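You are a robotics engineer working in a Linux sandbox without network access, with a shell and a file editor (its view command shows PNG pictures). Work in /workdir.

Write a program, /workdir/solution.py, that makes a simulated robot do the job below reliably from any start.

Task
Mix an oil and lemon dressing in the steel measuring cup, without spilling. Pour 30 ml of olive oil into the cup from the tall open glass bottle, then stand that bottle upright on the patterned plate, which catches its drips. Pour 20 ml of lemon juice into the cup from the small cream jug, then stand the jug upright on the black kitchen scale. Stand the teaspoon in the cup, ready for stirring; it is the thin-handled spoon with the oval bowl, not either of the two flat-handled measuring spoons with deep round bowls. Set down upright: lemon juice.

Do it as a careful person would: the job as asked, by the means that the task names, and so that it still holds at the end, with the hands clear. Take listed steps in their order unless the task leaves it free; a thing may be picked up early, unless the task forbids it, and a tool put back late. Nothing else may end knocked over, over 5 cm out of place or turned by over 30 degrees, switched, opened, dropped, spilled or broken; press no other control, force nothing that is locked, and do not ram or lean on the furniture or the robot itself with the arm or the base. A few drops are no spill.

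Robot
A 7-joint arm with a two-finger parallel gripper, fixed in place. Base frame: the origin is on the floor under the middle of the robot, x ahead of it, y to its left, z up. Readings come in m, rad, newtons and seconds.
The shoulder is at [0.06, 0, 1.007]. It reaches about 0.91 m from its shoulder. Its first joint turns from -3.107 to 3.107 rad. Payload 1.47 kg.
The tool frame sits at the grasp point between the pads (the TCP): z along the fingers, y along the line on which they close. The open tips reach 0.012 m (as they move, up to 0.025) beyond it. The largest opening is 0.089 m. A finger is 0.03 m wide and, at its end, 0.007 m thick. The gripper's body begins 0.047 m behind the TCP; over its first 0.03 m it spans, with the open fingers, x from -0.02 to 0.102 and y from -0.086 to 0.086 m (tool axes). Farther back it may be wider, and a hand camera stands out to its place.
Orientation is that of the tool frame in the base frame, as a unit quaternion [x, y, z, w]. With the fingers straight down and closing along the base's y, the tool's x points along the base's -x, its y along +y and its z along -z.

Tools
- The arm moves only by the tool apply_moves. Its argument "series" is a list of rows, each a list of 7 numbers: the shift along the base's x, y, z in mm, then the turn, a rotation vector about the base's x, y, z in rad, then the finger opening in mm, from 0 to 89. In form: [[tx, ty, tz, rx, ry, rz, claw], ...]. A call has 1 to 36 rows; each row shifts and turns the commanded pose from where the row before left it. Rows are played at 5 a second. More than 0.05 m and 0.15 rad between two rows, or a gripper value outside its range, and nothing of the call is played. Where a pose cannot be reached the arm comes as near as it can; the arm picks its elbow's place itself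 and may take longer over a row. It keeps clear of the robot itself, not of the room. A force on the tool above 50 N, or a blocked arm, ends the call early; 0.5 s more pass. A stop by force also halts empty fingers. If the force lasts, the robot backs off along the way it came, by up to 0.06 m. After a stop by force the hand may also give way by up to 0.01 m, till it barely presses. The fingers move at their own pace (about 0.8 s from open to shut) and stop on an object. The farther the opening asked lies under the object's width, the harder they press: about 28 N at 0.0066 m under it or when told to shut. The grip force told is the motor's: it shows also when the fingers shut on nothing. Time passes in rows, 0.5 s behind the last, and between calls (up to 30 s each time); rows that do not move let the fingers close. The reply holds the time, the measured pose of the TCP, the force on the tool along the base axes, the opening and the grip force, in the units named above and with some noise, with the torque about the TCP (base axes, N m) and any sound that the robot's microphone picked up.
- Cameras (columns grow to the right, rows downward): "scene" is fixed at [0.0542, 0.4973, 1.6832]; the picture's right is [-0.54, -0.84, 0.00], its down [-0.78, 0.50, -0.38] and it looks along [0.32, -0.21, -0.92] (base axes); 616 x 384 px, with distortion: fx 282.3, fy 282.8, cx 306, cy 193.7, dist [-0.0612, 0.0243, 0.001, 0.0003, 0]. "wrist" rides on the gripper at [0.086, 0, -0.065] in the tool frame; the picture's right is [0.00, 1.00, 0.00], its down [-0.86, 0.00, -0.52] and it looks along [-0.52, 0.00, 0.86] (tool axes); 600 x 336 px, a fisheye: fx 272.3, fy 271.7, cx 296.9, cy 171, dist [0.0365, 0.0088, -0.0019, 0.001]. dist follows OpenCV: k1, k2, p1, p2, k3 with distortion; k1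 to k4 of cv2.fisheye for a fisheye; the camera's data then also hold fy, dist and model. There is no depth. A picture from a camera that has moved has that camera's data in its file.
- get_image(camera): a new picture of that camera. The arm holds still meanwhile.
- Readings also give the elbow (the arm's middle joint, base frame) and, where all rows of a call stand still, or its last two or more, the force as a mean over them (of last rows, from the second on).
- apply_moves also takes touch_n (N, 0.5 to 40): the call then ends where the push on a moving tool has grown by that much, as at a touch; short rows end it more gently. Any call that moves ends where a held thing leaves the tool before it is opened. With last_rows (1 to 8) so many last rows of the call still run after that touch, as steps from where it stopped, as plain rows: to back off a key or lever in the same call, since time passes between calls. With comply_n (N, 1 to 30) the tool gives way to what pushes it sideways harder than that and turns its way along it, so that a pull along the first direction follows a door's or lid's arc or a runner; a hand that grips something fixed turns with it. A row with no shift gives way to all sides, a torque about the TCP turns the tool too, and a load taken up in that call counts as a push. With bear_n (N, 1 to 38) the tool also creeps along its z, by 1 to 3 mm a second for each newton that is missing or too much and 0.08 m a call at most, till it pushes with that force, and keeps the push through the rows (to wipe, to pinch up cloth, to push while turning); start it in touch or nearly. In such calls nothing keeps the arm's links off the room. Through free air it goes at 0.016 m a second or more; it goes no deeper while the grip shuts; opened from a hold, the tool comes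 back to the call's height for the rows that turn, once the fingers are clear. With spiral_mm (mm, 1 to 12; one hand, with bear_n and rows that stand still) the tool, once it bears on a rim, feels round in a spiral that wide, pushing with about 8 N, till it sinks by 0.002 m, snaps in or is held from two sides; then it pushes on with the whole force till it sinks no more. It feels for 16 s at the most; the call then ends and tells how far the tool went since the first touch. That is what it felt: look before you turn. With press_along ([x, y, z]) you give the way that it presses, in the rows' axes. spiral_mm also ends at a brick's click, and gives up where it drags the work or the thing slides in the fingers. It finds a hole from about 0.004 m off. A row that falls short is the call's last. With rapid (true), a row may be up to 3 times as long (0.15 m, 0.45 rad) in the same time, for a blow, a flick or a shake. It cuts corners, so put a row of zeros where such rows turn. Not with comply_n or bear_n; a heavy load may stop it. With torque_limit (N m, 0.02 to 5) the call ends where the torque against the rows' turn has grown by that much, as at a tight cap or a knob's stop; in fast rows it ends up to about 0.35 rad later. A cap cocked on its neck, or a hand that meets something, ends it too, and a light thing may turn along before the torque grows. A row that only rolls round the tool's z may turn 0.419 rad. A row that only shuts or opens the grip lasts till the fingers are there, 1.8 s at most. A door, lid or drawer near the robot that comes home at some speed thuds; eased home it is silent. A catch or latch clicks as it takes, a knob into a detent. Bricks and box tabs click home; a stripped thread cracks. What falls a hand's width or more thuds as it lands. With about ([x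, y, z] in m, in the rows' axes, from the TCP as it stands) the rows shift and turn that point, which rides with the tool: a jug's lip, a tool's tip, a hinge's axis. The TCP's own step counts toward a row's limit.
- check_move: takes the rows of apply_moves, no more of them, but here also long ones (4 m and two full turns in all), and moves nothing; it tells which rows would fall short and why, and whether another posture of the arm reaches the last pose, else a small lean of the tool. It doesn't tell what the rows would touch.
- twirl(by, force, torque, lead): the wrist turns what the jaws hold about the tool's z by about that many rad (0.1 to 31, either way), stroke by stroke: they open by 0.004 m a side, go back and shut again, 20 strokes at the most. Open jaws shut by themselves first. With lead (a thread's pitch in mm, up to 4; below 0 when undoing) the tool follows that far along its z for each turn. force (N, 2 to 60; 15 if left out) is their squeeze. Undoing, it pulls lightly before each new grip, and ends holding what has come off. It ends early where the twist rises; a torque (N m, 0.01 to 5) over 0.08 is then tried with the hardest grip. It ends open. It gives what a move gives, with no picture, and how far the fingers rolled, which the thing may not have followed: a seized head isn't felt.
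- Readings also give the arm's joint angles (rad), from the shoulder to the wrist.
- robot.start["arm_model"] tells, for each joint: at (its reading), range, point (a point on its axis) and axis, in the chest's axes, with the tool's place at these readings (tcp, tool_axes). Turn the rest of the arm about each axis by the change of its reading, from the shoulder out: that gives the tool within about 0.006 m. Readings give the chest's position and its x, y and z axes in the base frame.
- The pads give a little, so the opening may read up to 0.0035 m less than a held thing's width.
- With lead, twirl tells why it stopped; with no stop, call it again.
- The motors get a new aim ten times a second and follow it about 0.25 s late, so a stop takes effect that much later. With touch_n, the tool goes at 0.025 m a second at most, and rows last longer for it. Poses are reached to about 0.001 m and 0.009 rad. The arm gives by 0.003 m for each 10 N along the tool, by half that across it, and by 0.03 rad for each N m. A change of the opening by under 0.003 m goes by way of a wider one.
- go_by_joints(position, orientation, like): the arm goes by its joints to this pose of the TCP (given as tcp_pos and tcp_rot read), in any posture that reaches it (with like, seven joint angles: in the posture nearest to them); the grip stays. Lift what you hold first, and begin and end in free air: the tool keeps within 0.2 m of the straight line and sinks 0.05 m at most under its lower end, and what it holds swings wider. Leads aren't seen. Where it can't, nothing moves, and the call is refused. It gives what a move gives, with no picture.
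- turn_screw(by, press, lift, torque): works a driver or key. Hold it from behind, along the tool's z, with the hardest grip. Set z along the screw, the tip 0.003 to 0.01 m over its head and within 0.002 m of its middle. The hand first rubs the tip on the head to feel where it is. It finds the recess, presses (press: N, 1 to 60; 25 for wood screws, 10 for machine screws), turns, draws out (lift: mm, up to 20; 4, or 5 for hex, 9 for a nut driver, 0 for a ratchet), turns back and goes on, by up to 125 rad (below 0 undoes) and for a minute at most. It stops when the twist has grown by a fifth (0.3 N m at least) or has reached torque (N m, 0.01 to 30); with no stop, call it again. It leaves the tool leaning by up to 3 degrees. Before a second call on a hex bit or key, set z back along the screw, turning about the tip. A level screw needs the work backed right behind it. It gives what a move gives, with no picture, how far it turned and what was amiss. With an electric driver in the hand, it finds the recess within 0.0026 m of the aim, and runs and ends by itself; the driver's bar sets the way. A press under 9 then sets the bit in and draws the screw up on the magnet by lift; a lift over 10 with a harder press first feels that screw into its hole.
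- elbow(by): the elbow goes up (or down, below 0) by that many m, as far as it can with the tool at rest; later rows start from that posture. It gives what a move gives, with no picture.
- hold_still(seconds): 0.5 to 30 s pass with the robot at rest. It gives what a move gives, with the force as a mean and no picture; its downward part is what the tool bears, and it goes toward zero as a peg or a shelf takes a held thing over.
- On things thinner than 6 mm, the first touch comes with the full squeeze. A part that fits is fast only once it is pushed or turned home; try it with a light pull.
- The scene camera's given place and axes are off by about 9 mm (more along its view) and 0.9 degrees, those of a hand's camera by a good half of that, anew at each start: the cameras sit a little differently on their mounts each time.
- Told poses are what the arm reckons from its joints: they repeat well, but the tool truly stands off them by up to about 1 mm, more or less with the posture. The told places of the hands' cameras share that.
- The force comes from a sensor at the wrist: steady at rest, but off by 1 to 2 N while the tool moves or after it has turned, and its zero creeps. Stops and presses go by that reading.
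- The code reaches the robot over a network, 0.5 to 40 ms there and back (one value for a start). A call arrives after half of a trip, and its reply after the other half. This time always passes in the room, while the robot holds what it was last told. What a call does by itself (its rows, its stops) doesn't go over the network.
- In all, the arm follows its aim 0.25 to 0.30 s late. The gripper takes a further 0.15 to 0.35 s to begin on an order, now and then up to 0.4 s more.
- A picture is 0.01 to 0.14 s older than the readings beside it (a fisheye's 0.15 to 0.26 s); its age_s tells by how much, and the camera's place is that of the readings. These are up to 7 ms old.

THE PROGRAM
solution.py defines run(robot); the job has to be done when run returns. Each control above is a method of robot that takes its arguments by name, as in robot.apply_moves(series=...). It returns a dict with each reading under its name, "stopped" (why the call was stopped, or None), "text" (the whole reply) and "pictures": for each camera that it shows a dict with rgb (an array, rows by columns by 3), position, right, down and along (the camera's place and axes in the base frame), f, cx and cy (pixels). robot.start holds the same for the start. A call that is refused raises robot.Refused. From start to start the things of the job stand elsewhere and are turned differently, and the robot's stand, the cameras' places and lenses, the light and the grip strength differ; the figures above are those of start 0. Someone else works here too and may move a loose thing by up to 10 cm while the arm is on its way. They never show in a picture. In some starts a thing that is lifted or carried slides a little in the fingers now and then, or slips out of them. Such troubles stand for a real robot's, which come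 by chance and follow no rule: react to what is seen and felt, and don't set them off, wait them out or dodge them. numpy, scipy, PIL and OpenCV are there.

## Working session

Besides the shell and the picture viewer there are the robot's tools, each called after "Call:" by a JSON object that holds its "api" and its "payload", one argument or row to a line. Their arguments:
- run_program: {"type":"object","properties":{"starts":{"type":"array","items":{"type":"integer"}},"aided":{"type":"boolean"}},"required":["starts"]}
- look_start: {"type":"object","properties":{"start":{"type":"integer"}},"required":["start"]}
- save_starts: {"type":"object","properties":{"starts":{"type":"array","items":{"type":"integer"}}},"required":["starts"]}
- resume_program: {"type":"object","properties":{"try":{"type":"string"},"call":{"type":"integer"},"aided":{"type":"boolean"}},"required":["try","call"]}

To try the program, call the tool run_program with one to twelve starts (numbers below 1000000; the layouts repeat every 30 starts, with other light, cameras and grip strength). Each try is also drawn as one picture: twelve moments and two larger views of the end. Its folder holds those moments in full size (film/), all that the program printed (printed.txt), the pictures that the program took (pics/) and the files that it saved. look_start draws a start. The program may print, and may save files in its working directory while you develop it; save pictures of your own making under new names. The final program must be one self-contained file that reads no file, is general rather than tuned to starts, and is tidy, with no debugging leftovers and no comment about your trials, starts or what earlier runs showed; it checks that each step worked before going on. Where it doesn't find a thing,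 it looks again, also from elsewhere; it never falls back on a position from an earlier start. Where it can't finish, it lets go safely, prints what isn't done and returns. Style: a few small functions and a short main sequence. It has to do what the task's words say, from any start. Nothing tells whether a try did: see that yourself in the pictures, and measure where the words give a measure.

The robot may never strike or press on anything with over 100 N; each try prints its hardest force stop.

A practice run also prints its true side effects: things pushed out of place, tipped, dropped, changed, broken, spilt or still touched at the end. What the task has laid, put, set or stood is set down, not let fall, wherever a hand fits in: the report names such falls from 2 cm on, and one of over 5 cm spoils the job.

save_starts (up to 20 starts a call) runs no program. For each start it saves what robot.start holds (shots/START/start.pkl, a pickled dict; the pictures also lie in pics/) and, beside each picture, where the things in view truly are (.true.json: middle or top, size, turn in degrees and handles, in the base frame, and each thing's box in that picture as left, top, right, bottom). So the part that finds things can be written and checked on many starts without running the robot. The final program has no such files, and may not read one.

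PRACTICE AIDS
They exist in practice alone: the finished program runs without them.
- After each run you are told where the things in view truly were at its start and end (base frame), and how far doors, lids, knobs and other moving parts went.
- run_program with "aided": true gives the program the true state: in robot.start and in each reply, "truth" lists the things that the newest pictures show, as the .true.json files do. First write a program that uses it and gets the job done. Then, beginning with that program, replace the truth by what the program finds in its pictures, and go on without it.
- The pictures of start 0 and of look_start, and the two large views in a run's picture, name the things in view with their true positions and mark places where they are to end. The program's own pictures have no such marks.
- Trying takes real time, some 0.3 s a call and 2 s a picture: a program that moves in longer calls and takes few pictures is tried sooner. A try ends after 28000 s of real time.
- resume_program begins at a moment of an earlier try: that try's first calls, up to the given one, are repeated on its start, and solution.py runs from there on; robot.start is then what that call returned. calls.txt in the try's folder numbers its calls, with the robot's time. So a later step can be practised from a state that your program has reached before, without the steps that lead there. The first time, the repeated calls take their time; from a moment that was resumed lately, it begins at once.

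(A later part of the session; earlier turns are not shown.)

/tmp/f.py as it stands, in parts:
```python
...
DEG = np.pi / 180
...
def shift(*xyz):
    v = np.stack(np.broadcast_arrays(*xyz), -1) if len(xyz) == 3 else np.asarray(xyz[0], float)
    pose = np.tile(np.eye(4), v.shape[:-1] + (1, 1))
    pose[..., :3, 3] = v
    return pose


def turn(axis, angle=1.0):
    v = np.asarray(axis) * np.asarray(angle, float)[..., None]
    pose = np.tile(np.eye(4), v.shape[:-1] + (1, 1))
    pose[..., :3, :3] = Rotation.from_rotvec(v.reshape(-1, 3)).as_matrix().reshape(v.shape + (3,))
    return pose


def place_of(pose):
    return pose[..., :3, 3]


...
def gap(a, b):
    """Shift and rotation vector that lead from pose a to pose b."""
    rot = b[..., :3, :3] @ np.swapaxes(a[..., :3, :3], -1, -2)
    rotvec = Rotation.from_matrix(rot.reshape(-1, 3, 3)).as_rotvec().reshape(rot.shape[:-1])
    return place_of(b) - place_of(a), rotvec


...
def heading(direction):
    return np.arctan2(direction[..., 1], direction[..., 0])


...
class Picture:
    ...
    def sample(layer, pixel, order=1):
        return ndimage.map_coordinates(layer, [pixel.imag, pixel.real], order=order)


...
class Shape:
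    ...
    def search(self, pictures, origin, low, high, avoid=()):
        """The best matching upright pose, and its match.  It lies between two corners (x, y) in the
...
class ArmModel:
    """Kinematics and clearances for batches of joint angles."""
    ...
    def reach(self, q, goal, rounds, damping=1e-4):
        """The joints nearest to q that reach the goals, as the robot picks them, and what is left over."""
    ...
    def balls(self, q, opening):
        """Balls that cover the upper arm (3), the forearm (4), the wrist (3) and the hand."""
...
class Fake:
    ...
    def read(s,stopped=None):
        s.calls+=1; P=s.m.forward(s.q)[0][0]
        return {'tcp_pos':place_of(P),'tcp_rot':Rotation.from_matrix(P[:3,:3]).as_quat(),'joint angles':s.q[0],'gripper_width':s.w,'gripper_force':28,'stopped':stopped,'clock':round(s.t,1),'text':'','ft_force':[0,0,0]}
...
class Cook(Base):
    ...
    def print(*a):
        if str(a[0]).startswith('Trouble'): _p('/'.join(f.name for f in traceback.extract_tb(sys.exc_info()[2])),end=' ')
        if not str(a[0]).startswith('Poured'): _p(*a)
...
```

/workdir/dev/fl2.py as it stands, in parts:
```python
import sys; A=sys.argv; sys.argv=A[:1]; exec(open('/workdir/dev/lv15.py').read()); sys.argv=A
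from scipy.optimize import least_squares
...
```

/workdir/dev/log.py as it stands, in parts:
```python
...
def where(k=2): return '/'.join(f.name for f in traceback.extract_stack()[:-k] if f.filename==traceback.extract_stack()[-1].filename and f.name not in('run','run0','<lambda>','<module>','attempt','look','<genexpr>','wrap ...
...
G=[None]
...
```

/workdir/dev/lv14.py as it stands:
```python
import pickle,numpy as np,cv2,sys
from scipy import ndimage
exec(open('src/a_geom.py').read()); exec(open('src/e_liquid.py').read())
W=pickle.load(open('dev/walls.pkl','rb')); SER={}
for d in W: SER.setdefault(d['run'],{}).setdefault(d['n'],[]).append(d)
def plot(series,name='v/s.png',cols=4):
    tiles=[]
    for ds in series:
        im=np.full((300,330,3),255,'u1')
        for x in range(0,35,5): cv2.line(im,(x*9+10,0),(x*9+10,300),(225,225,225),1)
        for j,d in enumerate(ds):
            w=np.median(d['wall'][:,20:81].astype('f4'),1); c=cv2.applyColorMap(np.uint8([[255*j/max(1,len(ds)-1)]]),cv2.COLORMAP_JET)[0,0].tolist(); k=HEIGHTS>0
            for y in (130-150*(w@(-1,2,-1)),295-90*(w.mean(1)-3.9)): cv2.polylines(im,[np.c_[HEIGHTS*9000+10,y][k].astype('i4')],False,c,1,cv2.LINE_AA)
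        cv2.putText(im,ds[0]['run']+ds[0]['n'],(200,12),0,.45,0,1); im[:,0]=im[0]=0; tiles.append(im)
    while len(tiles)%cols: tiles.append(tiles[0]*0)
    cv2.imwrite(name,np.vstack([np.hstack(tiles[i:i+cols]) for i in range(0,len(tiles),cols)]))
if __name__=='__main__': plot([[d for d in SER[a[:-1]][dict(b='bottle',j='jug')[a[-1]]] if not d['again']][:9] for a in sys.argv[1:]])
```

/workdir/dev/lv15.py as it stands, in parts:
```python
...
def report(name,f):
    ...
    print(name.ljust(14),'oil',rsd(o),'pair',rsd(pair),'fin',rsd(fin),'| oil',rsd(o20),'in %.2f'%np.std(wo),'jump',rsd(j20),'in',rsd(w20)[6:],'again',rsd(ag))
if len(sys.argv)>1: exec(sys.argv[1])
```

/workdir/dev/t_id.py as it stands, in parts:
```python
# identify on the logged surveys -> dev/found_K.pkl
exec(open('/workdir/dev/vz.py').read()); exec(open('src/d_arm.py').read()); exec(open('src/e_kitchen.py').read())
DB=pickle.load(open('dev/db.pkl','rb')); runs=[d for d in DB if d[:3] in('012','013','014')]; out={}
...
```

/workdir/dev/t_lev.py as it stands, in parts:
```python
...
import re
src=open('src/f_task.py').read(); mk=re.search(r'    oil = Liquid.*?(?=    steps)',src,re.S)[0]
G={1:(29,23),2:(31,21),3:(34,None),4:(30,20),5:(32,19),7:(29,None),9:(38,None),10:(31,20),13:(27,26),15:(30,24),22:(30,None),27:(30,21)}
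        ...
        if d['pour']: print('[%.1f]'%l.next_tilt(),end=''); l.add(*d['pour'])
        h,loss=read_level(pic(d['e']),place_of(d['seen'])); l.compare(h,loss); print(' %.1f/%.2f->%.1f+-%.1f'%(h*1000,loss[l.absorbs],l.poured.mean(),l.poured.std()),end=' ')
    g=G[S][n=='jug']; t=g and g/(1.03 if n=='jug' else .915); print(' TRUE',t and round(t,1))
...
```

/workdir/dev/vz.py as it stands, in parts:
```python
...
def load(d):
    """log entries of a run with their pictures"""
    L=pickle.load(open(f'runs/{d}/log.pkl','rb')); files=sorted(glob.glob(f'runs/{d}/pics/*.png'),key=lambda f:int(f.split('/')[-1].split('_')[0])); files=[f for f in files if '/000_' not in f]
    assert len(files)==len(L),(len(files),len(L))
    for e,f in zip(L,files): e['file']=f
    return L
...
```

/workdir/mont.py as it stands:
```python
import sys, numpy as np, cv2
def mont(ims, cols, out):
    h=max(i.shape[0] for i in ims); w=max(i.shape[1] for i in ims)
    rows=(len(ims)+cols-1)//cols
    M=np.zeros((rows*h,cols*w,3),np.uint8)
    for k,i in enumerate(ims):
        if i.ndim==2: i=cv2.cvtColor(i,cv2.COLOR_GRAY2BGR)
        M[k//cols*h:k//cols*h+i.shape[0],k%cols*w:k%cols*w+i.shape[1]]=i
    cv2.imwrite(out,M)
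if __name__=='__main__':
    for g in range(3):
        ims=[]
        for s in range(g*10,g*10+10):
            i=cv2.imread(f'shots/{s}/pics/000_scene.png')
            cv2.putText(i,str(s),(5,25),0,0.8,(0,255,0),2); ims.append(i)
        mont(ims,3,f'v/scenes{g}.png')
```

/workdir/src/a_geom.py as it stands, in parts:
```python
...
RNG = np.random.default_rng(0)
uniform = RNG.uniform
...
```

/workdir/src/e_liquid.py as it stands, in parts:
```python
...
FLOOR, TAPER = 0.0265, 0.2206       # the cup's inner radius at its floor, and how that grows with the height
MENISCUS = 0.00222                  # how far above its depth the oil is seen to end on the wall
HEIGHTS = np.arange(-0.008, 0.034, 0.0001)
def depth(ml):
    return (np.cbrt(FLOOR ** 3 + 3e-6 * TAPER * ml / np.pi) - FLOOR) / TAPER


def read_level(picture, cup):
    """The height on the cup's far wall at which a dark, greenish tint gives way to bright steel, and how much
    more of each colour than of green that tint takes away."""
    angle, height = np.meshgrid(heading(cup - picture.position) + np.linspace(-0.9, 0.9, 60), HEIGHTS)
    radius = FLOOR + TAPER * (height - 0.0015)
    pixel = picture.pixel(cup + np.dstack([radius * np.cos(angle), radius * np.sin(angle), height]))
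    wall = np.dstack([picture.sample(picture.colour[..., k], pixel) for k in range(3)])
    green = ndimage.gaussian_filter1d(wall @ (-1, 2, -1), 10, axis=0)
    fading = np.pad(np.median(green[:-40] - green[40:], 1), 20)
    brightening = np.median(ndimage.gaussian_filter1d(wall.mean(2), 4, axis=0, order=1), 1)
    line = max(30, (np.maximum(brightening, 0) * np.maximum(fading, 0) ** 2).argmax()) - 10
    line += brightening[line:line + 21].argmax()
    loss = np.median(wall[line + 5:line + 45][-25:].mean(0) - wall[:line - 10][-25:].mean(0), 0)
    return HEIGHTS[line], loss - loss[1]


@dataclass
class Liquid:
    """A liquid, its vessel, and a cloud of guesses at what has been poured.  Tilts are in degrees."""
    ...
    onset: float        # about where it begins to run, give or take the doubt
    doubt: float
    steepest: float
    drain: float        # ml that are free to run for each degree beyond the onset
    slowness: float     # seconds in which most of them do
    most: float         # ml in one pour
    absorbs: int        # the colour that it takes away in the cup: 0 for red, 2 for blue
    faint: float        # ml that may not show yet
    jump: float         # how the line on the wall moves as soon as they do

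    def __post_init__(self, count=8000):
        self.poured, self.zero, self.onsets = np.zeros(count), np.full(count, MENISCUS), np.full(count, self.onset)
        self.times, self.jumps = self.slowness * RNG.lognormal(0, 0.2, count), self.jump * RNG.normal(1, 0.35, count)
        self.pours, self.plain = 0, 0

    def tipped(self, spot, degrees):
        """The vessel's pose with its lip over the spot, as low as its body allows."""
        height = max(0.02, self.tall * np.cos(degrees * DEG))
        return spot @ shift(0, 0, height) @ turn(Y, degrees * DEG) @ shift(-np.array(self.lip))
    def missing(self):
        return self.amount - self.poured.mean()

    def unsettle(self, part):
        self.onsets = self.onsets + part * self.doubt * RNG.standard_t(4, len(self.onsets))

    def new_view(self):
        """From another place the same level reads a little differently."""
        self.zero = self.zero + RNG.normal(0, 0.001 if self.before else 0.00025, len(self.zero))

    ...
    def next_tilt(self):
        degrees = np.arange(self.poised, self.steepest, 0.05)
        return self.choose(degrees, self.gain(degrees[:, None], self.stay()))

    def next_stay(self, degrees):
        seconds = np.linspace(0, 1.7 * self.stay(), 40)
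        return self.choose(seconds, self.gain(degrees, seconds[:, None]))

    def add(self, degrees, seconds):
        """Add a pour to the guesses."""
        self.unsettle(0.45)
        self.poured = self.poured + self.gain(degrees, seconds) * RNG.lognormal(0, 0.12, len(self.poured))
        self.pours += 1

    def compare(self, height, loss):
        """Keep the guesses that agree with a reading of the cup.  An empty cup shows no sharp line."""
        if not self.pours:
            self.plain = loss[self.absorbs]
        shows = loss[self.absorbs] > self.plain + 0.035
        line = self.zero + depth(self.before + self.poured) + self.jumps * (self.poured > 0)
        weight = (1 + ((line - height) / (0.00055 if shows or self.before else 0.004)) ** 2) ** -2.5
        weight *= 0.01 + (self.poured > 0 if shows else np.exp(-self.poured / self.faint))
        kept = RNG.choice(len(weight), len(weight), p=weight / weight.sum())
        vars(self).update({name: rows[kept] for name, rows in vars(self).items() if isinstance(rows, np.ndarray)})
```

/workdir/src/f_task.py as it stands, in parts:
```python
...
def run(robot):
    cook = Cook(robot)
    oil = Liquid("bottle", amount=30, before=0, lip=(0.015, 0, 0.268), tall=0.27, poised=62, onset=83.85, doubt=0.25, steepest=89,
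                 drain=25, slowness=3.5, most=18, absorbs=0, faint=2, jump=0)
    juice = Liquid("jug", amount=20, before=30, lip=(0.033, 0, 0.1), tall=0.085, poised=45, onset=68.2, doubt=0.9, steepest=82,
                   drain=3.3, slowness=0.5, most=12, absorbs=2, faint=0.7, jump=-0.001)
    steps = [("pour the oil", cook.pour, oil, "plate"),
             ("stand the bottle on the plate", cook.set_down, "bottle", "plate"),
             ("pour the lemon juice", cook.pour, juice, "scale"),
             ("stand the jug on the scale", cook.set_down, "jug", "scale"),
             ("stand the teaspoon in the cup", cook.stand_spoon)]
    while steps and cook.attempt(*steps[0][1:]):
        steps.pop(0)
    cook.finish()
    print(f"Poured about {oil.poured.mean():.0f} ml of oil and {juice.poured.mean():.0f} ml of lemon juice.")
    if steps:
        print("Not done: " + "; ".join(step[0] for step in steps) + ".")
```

```bash
cd /workdir && cp -r src src_old4 && python3 - <<'E'
import re
s=open('src/e_liquid.py').read()
a=s.index('def read_level'); b=s.index('@dataclass')
s=s[:a]+'''def read_level(picture, cup):
    """The height on the cup's far wall at which a dark, greenish tint gives way to bright steel, and how much
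    more of each colour than of green that tint takes away."""
    angle, height = np.meshgrid(heading(cup - picture.position) + np.linspace(-0.9, 0.9, 60), HEIGHTS)
    radius = FLOOR + TAPER * (height - 0.0015)
    pixel = picture.pixel(cup + np.dstack([radius * np.cos(angle), radius * np.sin(angle), height]))
    wall = np.dstack([picture.sample(picture.colour[..., k], pixel) for k in range(3)])
    tint = ndimage.gaussian_filter1d(wall - np.median(wall[-60:], 0), 4, axis=0)
    edge = max(40, np.cumsum(np.median(tint @ (-1, 2, -1), 1).clip(0, 0.1) - 0.05).argmax())
    step = edge - 12 + np.median(np.gradient(tint.mean(2), axis=0), 1)[edge - 12:edge + 13].argmax()
    loss = -np.median(tint[edge - 40:edge - 15].mean(0), 0)
    return HEIGHTS[[edge, step]].mean(), loss - loss[1]


'''+s[b:]
open('src/e_liquid.py','w').write(s)
E
cat > /tmp/t.py <<'E'
exec(open('/workdir/dev/lv15.py').read().replace('if len(sys.argv)>1','if 0'))
src=open('src/e_liquid.py').read(); body=src[src.index('    tint = ndimage'):src.index('@dataclass')]; exec('def rd(wall):\n'+body)
report('new',lambda w:rd(w[:,20:81])[0])
for d in W: d['loss']=rd(d['wall'][:,20:81].astype('f4'))[1]
def q(x): return np.percentile(x,[0,2,10,50,90,98,100]).round(3)
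print('empty R',q([s['bottle'][0]['loss'][0] for s in SER.values() if 'bottle' in s]),'h',q([s['bottle'][0]['r'] for s in SER.values() if 'bottle' in s]))
print('oil R 1st',q([s['bottle'][1]['loss'][0] for s in SER.values() if 'bottle' in s and len(s['bottle'])>1]))
print('oil R later',q([d['loss'][0] for s in SER.values() for d in s.get('bottle',[])[2:]]))
print('oil R-plain later',q([d['loss'][0]-s['bottle'][0]['loss'][0] for s in SER.values() for d in s.get('bottle',[])[2:]]))
print('oil B',q([s['jug'][0]['loss'][2] for s in SER.values() if 'jug' in s]))
print('juice B 1st',np.sort([s['jug'][1]['loss'][2]-s['jug'][0]['loss'][2] for s in SER.values() if 'jug' in s and len(s['jug'])>1]).round(2))
print('juice B later',q([d['loss'][2]-s['jug'][0]['loss'][2] for s in SER.values() for d in s.get('jug',[])[2:]]))
for r,s in SER.items():
    if 'bottle' in s: print(r,' '.join('%.1f/%.2f'%(d['r'],d['loss'][0]) for d in s['bottle'][:3]),end=' | ')
E
python3 /tmp/t.py
```

```text
new            oil +2.62±0.26/0.28 pair -0.30±0.37/0.45 fin -0.78±0.22/0.29 | oil +3.68±0.57/0.54 in 0.20 jump -1.72±0.30/0.36 in 0.36/0.48 again +0.00±0.22/0.26
empty R [-0.077 -0.075 -0.048 -0.034  0.068  0.105  0.152] h [-4.6   -4.6   -4.6    2.475  3.75   5.4    9.7  ]
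oil R 1st [-0.073 -0.055 -0.035  0.049  0.067  0.074  0.092]
oil R later [0.026 0.03  0.04  0.053 0.066 0.077 0.084]
oil R-plain later [-0.101 -0.095 -0.025  0.083  0.109  0.122  0.129]
oil B [0.021 0.029 0.04  0.065 0.083 0.088 0.098]
juice B 1st [-0.02 -0.01 -0.01 -0.    0.01  0.03  0.07  0.08  0.08  0.09  0.09  0.09
  0.09  0.09  0.09  0.09  0.09  0.1   0.1   0.1   0.1   0.1   0.1   0.11
  0.11  0.11  0.11  0.11  0.11  0.11  0.12  0.12  0.12  0.13  0.13  0.13
  0.13  0.14  0.14  0.14  0.15  0.16  0.19]
juice B later [-0.007  0.016  0.069  0.102  0.137  0.156  0.18 ]
020_2 1.0/0.15 8.5/0.06 13.1/0.08 | 020_4 -4.1/0.03 9.0/0.07 14.8/0.05 | 020_14 -4.6/0.07 7.7/0.07 12.8/0.06 | 020_22 -4.5/0.06 8.9/0.09 12.0/0.06 | 020_25 -4.3/0.09 8.3/0.06 13.3/0.05 | 020_26 -4.6/0.02 7.4/0.05 11.8/0.04 | 020_27 -4.6/0.10 7.5/0.06 11.2/0.06 | 020_34 -4.2/0.09 9.3/0.06 13.0/0.06 | 019_3 -4.6/-0.03 7.7/0.05 11.5/0.04 | 019_7 -4.6/-0.05 7.2/0.07 12.1/0.06 | 019_8 2.7/-0.04 6.8/0.03 12.5/0.04 | 019_9 3.7/-0.04 7.1/0.04 12.2/0.05 | 019_18 2.0/-0.03 2.0/-0.04 11.2/0.07 | 019_19 3.2/-0.04 8.5/0.04 12.5/0.04 | 019_20 -4.6/-0.05 6.4/0.03 12.6/0.04 | 019_21 3.3/-0.03 7.2/0.07 13.5/0.05 | 019_23 1.5/-0.02 6.6/0.06 12.6/0.06 | 019_24 3.0/-0.02 6.0/0.05 13.0/0.06 | 019_25 -4.6/-0.03 9.2/0.04 12.6/0.06 | 019_26 2.6/-0.03 7.6/0.05 14.3/0.06 | 016_0 2.5/-0.03 8.1/0.05 11.4/0.06 | 016_3 9.7/-0.03 6.2/0.04 11.5/0.05 | 016_6 2.9/-0.02 8.2/0.06 12.4/0.04 | 016_7 2.6/-0.02 5.3/0.04 11.3/0.03 | 016_8 2.6/-0.04 7.4/0.07 12.4/0.08 | 016_9 3.0/-0.02 8.3/0.06 12.8/0.05 | 016_11 3.2/-0.05 11.3/0.04 13.7/0.05 | 016_12 3.5/-0.04 9.0/0.07 14.0/0.05 | 016_14 -4.6/-0.03 9.7/0.05 12.0/0.06 | 016_16 3.7/-0.04 9.5/0.04 12.0/0.05 | 016_17 2.8/-0.08 8.5/0.03 13.8/0.05 | 016_22 -4.6/-0.04 8.8/0.05 13.9/0.06 | 015_1 2.8/-0.04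 2.4/-0.04 11.6/0.06 | 015_2 2.4/-0.04 5.6/0.06 11.4/0.08 | 015_3 3.7/-0.04 4.0/-0.04 9.2/0.04 | 015_4 3.9/-0.04 6.5/0.06 11.8/0.07 | 015_5 2.9/-0.02 6.0/0.04 12.5/0.06 | 015_7 2.8/-0.04 2.1/-0.03 9.0/0.05 | 015_9 4.7/-0.04 4.4/-0.03 10.9/0.06 | 015_10 2.4/-0.05 2.9/-0.03 10.9/0.04 | 015_13 2.4/-0.05 2.2/-0.05 10.2/0.04 | 015_15 -4.6/-0.02 -4.0/-0.03 11.7/0.04 | 015_22 1.6/-0.07 1.7/-0.07 12.7/0.04 | 015_27 2.1/-0.02 5.7/0.05 10.8/0.06 | 
```

```bash
cd /workdir && python3 - <<'E'
s=open('src/e_liquid.py').read()
def sub(a,b):
    global s; assert a in s,a; s=s.replace(a,b)
sub("MENISCUS = 0.00222                  #","MENISCUS = 0.0027                   #")
sub("""    jump: float         # how the line on the wall moves as soon as they do
""","""    jump: float         # how the line on the wall moves as soon as they do
    sticks: float       # ml for which that line may stay where it is
""")
sub("""        self.poured, self.zero, self.onsets = np.zeros(count), np.full(count, MENISCUS), np.full(count, self.onset)
""","""        self.poured, self.shown = np.zeros((2, count))
        self.zero, self.onsets = np.full(count, MENISCUS), np.full(count, self.onset)
""")
sub("self.pours, self.plain = 0, 0","self.pours, self.plain = 0, -0.025")
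sub("""        self.unsettle(0.45)
        self.poured = self.poured + self.gain(degrees, seconds) * RNG.lognormal(0, 0.12, len(self.poured))
""","""        self.unsettle(0.25)
        count = len(self.poured)
        gain = self.gain(degrees + RNG.normal(0, 0.4 * self.doubt, count), seconds) * RNG.lognormal(0, 0.12, count)
        self.poured = self.poured + gain
        self.shown = np.where(gain > RNG.exponential(self.sticks, count), self.poured, self.shown)
""")
sub("""        if not self.pours:
            self.plain = loss[self.absorbs]
        shows = loss[self.absorbs] > self.plain + 0.035
        line = self.zero + depth(self.before + self.poured) + self.jumps * (self.poured > 0)
""","""        if self.before and not self.pours:
            self.plain = loss[self.absorbs]
        shows = height > 0.005 and loss[self.absorbs] > self.plain + 0.04
        line = self.zero + depth(self.before + self.shown) + self.jumps * (self.poured > 0)
""")
open('src/e_liquid.py','w').write(s)
s=open('src/f_task.py').read()
sub("faint=2, jump=0)","faint=2, jump=0, sticks=0)")
sub("onset=68.2, doubt=0.9","onset=66.8, doubt=0.9"); sub("drain=3.3, slowness=0.5, most=12, absorbs=2, faint=0.7, jump=-0.001)","drain=3.25, slowness=0.9, most=12, absorbs=2, faint=0.7, jump=-0.0009, sticks=3.5)")
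open('src/f_task.py','w').write(s)
s=open('src/e_kitchen.py').read(); sub("jug=31)  ","jug=24)  "); open('src/e_kitchen.py','w').write(s)
E
cat > dev/mc.py <<'E'
import sys,re,numpy as np
exec(open('src/a_geom.py').read())
def trial(G,mk,seed,which):
    r=np.random.default_rng(seed); exec('if 1:\n'+mk,G)
    l=G[which]; oil=which=='oil'; l.__post_init__(1500); l.unsettle(1); l.new_view(); slid=r.random()<.6
    tau=(3.5 if oil else r.choice([.5,.9]))*r.lognormal(0,.12); dr=(25 if oil else 3.25)*r.lognormal(0,.04); on=r.normal(83.85,.13) if oil else r.normal(67.1 if tau>.68 else 68,.7)+slid*r.normal(0.2,.8)
    off=r.normal(0,.0003 if oil else .0004); b=0 if oil else r.normal(30,1.3); jump=0 if oil else r.normal(-.0009,.00028); v=sh=0; n=0; ns=0; e=r.normal(0,.00017)
    while n<20:
        h=.0027+off+G['depth'](b+sh)+jump*(v>.7)+e+r.normal(0,.00012) if v>2 or not oil else r.normal(.002,.002)
        l.compare(h,np.full(3,.1*(v>(2 if oil else .7))-.03))
        if l.missing()<STOP[oil]: break
        if slid and r.random()<.3: on+=r.normal(0,.15) if oil else r.normal(.15,.6); l.unsettle(UNS); ns+=1
        deg=l.next_tilt()+r.normal(0,.22); sec=l.next_stay(deg); o=on+r.normal(0,.07 if oil else .5); late=slid and r.random()<(1.9+sec)/40
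        if late: o-=r.normal(0,.2) if oil else r.uniform(1,4)*.6**ns*r.uniform(.3,1)**.5; ns+=1
        g=max(0,(deg-o)*dr-v)*(1-np.exp(-(sec+r.normal(.45,.06))/tau))*r.lognormal(0,.06); v+=g; l.unsettle(late*LATE); l.add(deg,sec); n+=1
        if oil or g>r.exponential(STICK) or v-sh>9: sh=v-(0 if oil else min(g,r.exponential(.7))); e=r.normal(0,.00015 if oil else .00025)
    return v-l.amount,n
base=open('src/e_liquid.py').read()+'\n#MK\n'+re.search(r'    oil = Liquid.*?(?=    steps)',open('src/f_task.py').read(),re.S)[0]
def test(name,*subs,stop=1.2,ostop=1.2,uns=.7,late=1,stick=3.5,which=('juice',),N=500):
    global STOP,UNS,LATE,STICK; STOP,UNS,LATE,STICK=(stop,ostop),uns,late,stick; code=base
    for a,b in zip(subs[::2],subs[1::2]): assert a in code,a; code=code.replace(a,b)
    out=name.ljust(22); code,mk=code.split('#MK\n'); G=dict(globals()); exec(code,G)
    for w in which:
        e,n=np.array([trial(G,mk,s,w) for s in range(N)]).T
        out+=' | %s %+.2f+-%.2f >2:%2.0f%% >3:%.1f%% >4:%.1f%% >5:%.1f%% n %.1f'%(w,e.mean(),e.std(),*(100*np.mean(abs(e)>t) for t in (2,3,4,5)),n.mean())
    print(out,flush=True)
exec(sys.argv[1])
E
export OMP_NUM_THREADS=1; (python3 dev/mc.py "
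test('base',which=('oil','juice')); test('no stick model','sticks=3.5','sticks=0'); test('stop1.8',stop=1.8); test('truth no stick',stick=0.01); test('most 9','most=12','most=9'); test('most 15','most=12','most=15')" & python3 dev/mc.py "
test('K15','self.most) / 40','self.most) / 15'); test('K8','self.most) / 40','self.most) / 8'); test('p85','[50, 95]','[50, 85]'); test('p70','[50, 95]','[50, 70]'); test('tau.7','onset=66.8','onset=67.5','slowness=0.9','slowness=0.7'); test('sticks5','sticks=3.5','sticks=5'); test('walk .4','unsettle(0.25)','unsettle(0.4)')"; wait)
```

```text
K15                    | juice -0.06+-2.04 >2:26% >3:12.6% >4:6.0% >5:2.4% n 3.7
base                   | oil -0.41+-1.14 >2:11% >3:1.4% >4:0.0% >5:0.0% n 3.8 | juice -0.28+-1.99 >2:28% >3:11.2% >4:5.4% >5:2.8% n 3.6
K8                     | juice +0.10+-1.99 >2:24% >3:11.4% >4:5.0% >5:3.2% n 4.0
no stick model         | juice +1.75+-2.62 >2:42% >3:28.0% >4:18.8% >5:13.0% n 4.2
p85                    | juice +0.16+-2.09 >2:30% >3:15.2% >4:6.6% >5:2.2% n 2.9
stop1.8                | juice -0.53+-2.03 >2:33% >3:14.0% >4:5.8% >5:2.4% n 3.0
p70                    | juice +0.56+-2.16 >2:32% >3:16.6% >4:7.4% >5:3.2% n 2.5
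truth no stick         | juice -0.48+-1.95 >2:30% >3:12.0% >4:5.4% >5:1.8% n 3.4
tau.7                  | juice +0.24+-2.04 >2:29% >3:12.0% >4:5.2% >5:2.8% n 3.7
sticks5                | juice -0.41+-2.04 >2:29% >3:13.6% >4:6.2% >5:3.0% n 3.5
most 9                 | juice -0.27+-1.94 >2:29% >3:10.6% >4:4.0% >5:2.2% n 4.2
most 15                | juice -0.25+-2.09 >2:31% >3:13.2% >4:6.0% >5:3.2% n 3.3
walk .4                | juice -0.17+-2.04 >2:27% >3:12.0% >4:6.2% >5:2.8% n 3.7
```

```bash
cd /workdir && sed -i 's/most=12/most=10/' src/f_task.py && sed -i 's/self.most) \/ 40/self.most) \/ (40 if self.slowness > 2 else 40)/; s/self.most) \/ (40 if self.slowness > 2 else 40)/self.most) \/ 40/' src/e_liquid.py
grep -n "find\|TRUTH\|TROUBLE\|stop" runs/020_start32/notes.txt | sed 's/  */ /g' | cut -c1-120 | sed -n '11,48p'; echo; grep -n "TROUBLE\|stop" runs/020_start27/notes.txt | cut -c1-200 | head; tail -8 runs/020_start27/calls.txt | cut -c1-260;  echo; grep -B3 -A1 "no way" runs/020_start{1,25}/calls.txt | cut -c1-330; grep TROUBLE runs/020_start{1,25}/notes.txt
```

```text
11: 10 95 TRUTH moved cup [ 38. -66. 0.]
12: 11 95 find move_cup/confirm cup 0.36 err 467mm -128d
13: 12 100 find pour/pick_up/confirm bottle 0.53 err 2mm
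14: 13 116 find ick_up/take/line_up/locate bottle 0.57 err 1mm
15: 14 122 find ick_up/take/line_up/locate bottle 0.47 err 1mm
17: 17 142 find pour/find_again cup 0.35 err 456mm -34d
27: 35 268 find set_down/find_again plate 0.48 err 2mm
29: 36 282 stop set_down/put/let_down/glide stopped in row 24: the force on the tool [-0.1 -0.4 -4.2]
32: 38 292 find own/release/release/locate bottle 0.41 err 1mm
33: 39 295 find set_down/confirm plate 0.40 err 1mm
34: 40 298 find pour/pick_up/confirm jug 0.54 err 1mm -1d
35: 41 314 find ick_up/take/line_up/locate jug 0.71 err 1mm -0d
36: 42 321 find ick_up/take/line_up/locate jug 0.63 err 1mm -0d
38: 45 339 find pour/find_again cup 0.35 err 416mm 61d
39: 45 339 TROUBLE pour/plan
40: 46 354 stop let_go/put/let_down/glide stopped in row 22: the force on the tool [-0.1 0.4 -2.9]
42: 48 363 find own/release/release/locate jug 0.71 err 1mm -0d
43: 57 388 find survey/identify scale 0.79 err 3mm
44: 57 388 find survey/identify bowl 0.74 
45: 57 388 find survey/identify plate 0.53 err 3mm
46: 57 388 find survey/identify jug 0.60 err 2mm -2d
47: 57 388 find survey/identify cup 0.25 NOT FOUND err 416mm 61d
48: 57 388 find survey/identify salt 0.58 err 4mm
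49: 57 388 find survey/identify bottle 0.49 err 2mm
50: 57 388 find survey/identify spoon 0.53 err 0mm 2d
51: 58 420 find pour/pick_up/confirm jug 0.69 err 2mm -4d
52: 59 430 find ick_up/take/line_up/locate jug 0.70 err 1mm -0d
53: 60 436 find ick_up/take/line_up/locate jug 0.62 err 1mm -1d
54: 63 453 find pour/find_again cup 0.37 err 394mm -39d

11: 10    90 stop move_cup/glide stopped in row 8: the force on the tool  [-0.2 -0.1  0.2]
31: 36   283 stop set_down/put/let_down/glide stopped in row 22: the force on the tool [-0.3  0.3 -4.1]
55: 67   481 stop pour/dose/tip/go/glide stopped in row 5: the arm was blocked (f [-1.3 -5.   9.3]
56: 67   481 TROUBLE pour/dose/tip/go the arm stopped: stopped in row 5: the arm was blocked (forearm on something outside); the commanded pose is now the measured one
57: 67   482 stop pour/go/glide stopped in row 1: the arm was blocked (f [-0.3 -3.8  7.1]
58: 67   482 TROUBLE pour/go the arm stopped: stopped in row 1: the arm was blocked (forearm on something outside); the commanded pose is now the measured one
59: 67   482 TROUBLE let_go/put/plan
60: 67   482 TROUBLE let_go/put/plan
61: 67   482 TROUBLE let_go/put/plan
62: 67   482 TROUBLE let_go/put/plan
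236 470.0 s apply_moves
237 470.4 s get_image
238 473.5 s apply_moves
239 475.4 s apply_moves
240 475.9 s get_image
241 479.1 s apply_moves
242 480.9 s apply_moves
243 481.8 s apply_moves

runs/020_start1/notes.txt: 10    74 TROUBLE move_cup/swing the arm stopped: it found no way there; nothing moved
runs/020_start25/notes.txt: 40   338 TROUBLE pour/pick_up/take/swing the arm stopped: it found no way there; nothing moved
```

```bash
cd /workdir && sed -n '18,26p' runs/020_start32/notes.txt | cut -c1-110; grep -c "found no way" runs/01[569]_*/notes.txt | grep -v ":0"; python3 - <<'E'
import re,glob,numpy as np
S={}
for f in glob.glob('runs/01[69]_*/notes.txt')+glob.glob('runs/020_*/notes.txt'):
    if '020_start32' in f: continue
    for l in open(f):
        m=re.search(r' find (\S+) (\w+) (\d\.\d+) (NOT FOUND)? ?(?:err (\d+)mm)?',l)
        if m: S.setdefault((m[2],m[1].split('/')[-1]),[]).append((float(m[3]),int(m[5] or 0),f[5:-10].replace('start','')))
for k,v in sorted(S.items()):
    v.sort(); print(k,len(v),'med %.2f'%v[len(v)//2][0],[x for x in v[:3]],'BAD',[x for x in v if x[1]>10][:5])
E
cat > /tmp/t.py <<'E'
exec(open('/workdir/dev/vz.py').read())
for f in ('d_arm','e_kitchen','e_liquid','f_task'): exec(open(f'src/{f}.py').read())
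L=load('020_start27'); m=ArmModel(pickle.load(open('shots/27/start.pkl','rb')))
for e in L[-7:]:
    q=np.array([e['read']['joint angles']]); B=m.balls(q,.07)[0]; print(e['tag'],(gap(e['first_grip'],e['grip'])[1]/DEG).round(0),'low',(B[:10,2]-B[:10,3]-.9).round(3))
e=L[-1]; q=np.array([e['read']['joint angles']]); P=e['pose']; jug=P@inv(e['grip']); lip=place_of(jug@shift(.033,0,.1)); ax=jug[:3,1]
for a in (0,4,8,10):
    G=shift(lip)@turn(ax,a*DEG)@shift(-lip)@P; q,_=m.reach(q,G[None],5); B=m.balls(q,.07)[0]; print(a,(B[:10,2]-B[:10,3]-.9).round(3),B[3:10,:2].round(2).tolist())
E
python3 /tmp/t.py
```

```text
 18   154 hold bottle 0.45 firm dz 6 [ 1.1 -0.  -0. ] w 61.2
 25   199 hold bottle 0.48 firm dz 5 [-0.8 -0.  -0. ] w 61.2
 26   203 hold bottle 0.41 firm dz 5 [-0.8 -0.  -0. ] w 61.2
 29   223 hold bottle 0.41 firm dz 5 [-0.8 -0.  -0. ] w 61.2
 31   237 hold bottle 0.33 firm dz 11 [ 1.5 -0.  -0. ] w 61.2
 32   241 hold bottle 0.44 firm dz 14 [ 4.6 -0.  -0. ] w 61.2
 33   250 hold bottle 0.36 firm dz 14 [ 4.6 -0.  -0. ] w 61.2
 34   256 hold bottle 0.31 firm dz 14 [ 4.6 -0.  -0. ] w 61.2
 35   268 hold bottle 0.40 firm dz 23 [ 9.3 -0.  -0. ] w 61.2
runs/015_start7/notes.txt:1
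runs/016_start17/notes.txt:1
('bottle', 'confirm') 34 med 0.57 [(0.41, 4, '016_8'), (0.43, 3, '019_9'), (0.46, 1, '020_26')] BAD []
('bottle', 'identify') 61 med 0.54 [(0.33, 1, '019_25'), (0.33, 2, '020_25'), (0.43, 1, '020_27')] BAD []
('bottle', 'locate') 97 med 0.55 [(0.3, 1, '019_25'), (0.35, 3, '019_24'), (0.36, 0, '016_7')] BAD []
('bowl', 'identify') 61 med 0.70 [(0.39, 0, '016_7'), (0.4, 0, '016_7'), (0.4, 0, '016_7')] BAD []
('cup', 'confirm') 17 med 0.72 [(0.56, 1, '020_25'), (0.61, 1, '020_4'), (0.63, 2, '020_27')] BAD []
('cup', 'find_again') 86 med 0.55 [(0.29, 1, '019_25'), (0.37, 2, '019_19'), (0.39, 2, '019_23')] BAD []
('cup', 'identify') 61 med 0.61 [(0.39, 1, '016_17'), (0.48, 2, '016_12'), (0.49, 0, '016_17')] BAD []
('cup', 'spoon_in_cup') 20 med 0.65 [(0.47, 3, '019_25'), (0.51, 2, '019_21'), (0.55, 1, '016_0')] BAD []
('jug', 'confirm') 54 med 0.52 [(0.19, 900, '016_7'), (0.2, 900, '016_7'), (0.21, 757, '016_3')] BAD [(0.19, 900, '016_7'), (0.2, 900, '016_7'), (0.21, 757, '016_3'), (0.22, 900, '016_7'), (0.23, 757, '016_3')]
('jug', 'identify') 61 med 0.61 [(0.07, 757, '016_3'), (0.15, 630, '016_3'), (0.17, 757, '016_3')] BAD [(0.07, 757, '016_3'), (0.15, 630, '016_3'), (0.17, 757, '016_3'), (0.18, 900, '016_7'), (0.18, 900, '016_7')]
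('jug', 'locate') 128 med 0.61 [(0.17, 500, '016_3'), (0.21, 630, '016_3'), (0.25, 900, '016_7')] BAD [(0.17, 500, '016_3'), (0.21, 630, '016_3'), (0.25, 900, '016_7'), (0.3, 40, '016_3'), (0.34, 48, '016_8')]
('plate', 'confirm') 32 med 0.48 [(0.33, 4, '019_7'), (0.4, 2, '016_17'), (0.41, 1, '019_3')] BAD []
('plate', 'find_again') 32 med 0.58 [(0.35, 1, '020_14'), (0.37, 1, '020_4'), (0.4, 3, '019_21')] BAD []
('plate', 'identify') 61 med 0.60 [(0.44, 14, '019_20'), (0.45, 2, '020_25'), (0.46, 3, '016_7')] BAD [(0.44, 14, '019_20')]
('salt', 'identify') 61 med 0.56 [(0.39, 5, '016_7'), (0.4, 4, '016_7'), (0.4, 4, '016_7')] BAD []
('scale', 'confirm') 30 med 0.71 [(0.58, 2, '019_23'), (0.6, 2, '016_0'), (0.62, 1, '016_12')] BAD []
('scale', 'find_again') 24 med 0.78 [(0.67, 1, '019_9'), (0.67, 3, '016_8'), (0.68, 6, '019_7')] BAD []
('scale', 'identify') 61 med 0.76 [(0.59, 15, '019_24'), (0.61, 7, '019_18'), (0.62, 11, '019_23')] BAD [(0.59, 15, '019_24'), (0.62, 11, '019_23'), (0.65, 11, '016_6')]
('spoon', 'confirm') 36 med 0.61 [(0.24, 275, '019_26'), (0.25, 275, '019_26'), (0.35, 682, '019_26')] BAD [(0.24, 275, '019_26'), (0.25, 275, '019_26'), (0.35, 682, '019_26'), (0.38, 682, '019_26')]
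('spoon', 'identify') 61 med 0.57 [(0.28, 275, '019_26'), (0.3, 102, '016_17'), (0.36, 682, '019_26')] BAD [(0.28, 275, '019_26'), (0.3, 102, '016_17'), (0.36, 682, '019_26'), (0.37, 141, '019_26'), (0.41, 91, '019_26')]
('spoon', 'locate') 67 med 0.66 [(0.26, 91, '016_14'), (0.39, 53, '019_18'), (0.4, 3, '019_21')] BAD [(0.26, 91, '016_14'), (0.39, 53, '019_18')]
pour/dose/level/read_cup [-1. -4.  1.] low [0.101 0.159 0.217 0.155 0.209 0.177 0.146 0.126 0.079 0.06 ]
pour/dose/weigh [-1. -4.  1.] low [0.129 0.216 0.304 0.251 0.318 0.282 0.246 0.238 0.187 0.151]
pour/dose/read_cup [ 6. -5. -0.] low [0.1   0.157 0.213 0.151 0.206 0.175 0.144 0.125 0.079 0.06 ]
pour/dose/tip [ 6. -5. -0.] low [0.107 0.171 0.235 0.17  0.226 0.191 0.155 0.12  0.067 0.061]
pour/dose/level/read_cup [ 6. -5. -0.] low [0.089 0.133 0.178 0.116 0.176 0.155 0.134 0.134 0.102 0.072]
pour/dose/weigh [13. -5.  5.] low [0.128 0.215 0.303 0.249 0.317 0.282 0.246 0.238 0.188 0.151]
pour/dose/read_cup [13. -5.  5.] low [0.088 0.132 0.175 0.114 0.174 0.154 0.133 0.135 0.104 0.073]
0 [0.087 0.129 0.172 0.11  0.17  0.15  0.13  0.132 0.101 0.071] [[0.14, -0.27], [0.22, -0.3], [0.28, -0.27], [0.34, -0.24], [0.42, -0.23], [0.5, -0.2], [0.47, -0.18]]
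4 [0.087 0.13  0.173 0.111 0.171 0.15  0.13  0.131 0.1   0.071] [[0.14, -0.27], [0.22, -0.3], [0.28, -0.27], [0.34, -0.24], [0.42, -0.23], [0.5, -0.2], [0.47, -0.17]]
8 [0.087 0.13  0.173 0.112 0.171 0.151 0.13  0.13  0.098 0.07 ] [[0.14, -0.27], [0.22, -0.3], [0.28, -0.27], [0.34, -0.24], [0.42, -0.23], [0.5, -0.2], [0.47, -0.17]]
10 [0.087 0.13  0.174 0.112 0.171 0.151 0.13  0.129 0.098 0.07 ] [[0.14, -0.27], [0.22, -0.3], [0.28, -0.27], [0.34, -0.24], [0.42, -0.23], [0.5, -0.2], [0.47, -0.17]]
```

```bash
cd /workdir && cat mk.sh && wc -l src/*
```

```text
cat src/a_geom.py src/b_see.py src/b_things.py src/c_plan.py src/d_arm.py src/e_kitchen.py src/e_liquid.py src/f_task.py "$@"
   88 src/a_geom.py
  177 src/b_see.py
   49 src/b_things.py
  196 src/c_plan.py
   81 src/d_arm.py
  213 src/e_kitchen.py
  107 src/e_liquid.py
  402 src/f_task.py
 1313 total
```

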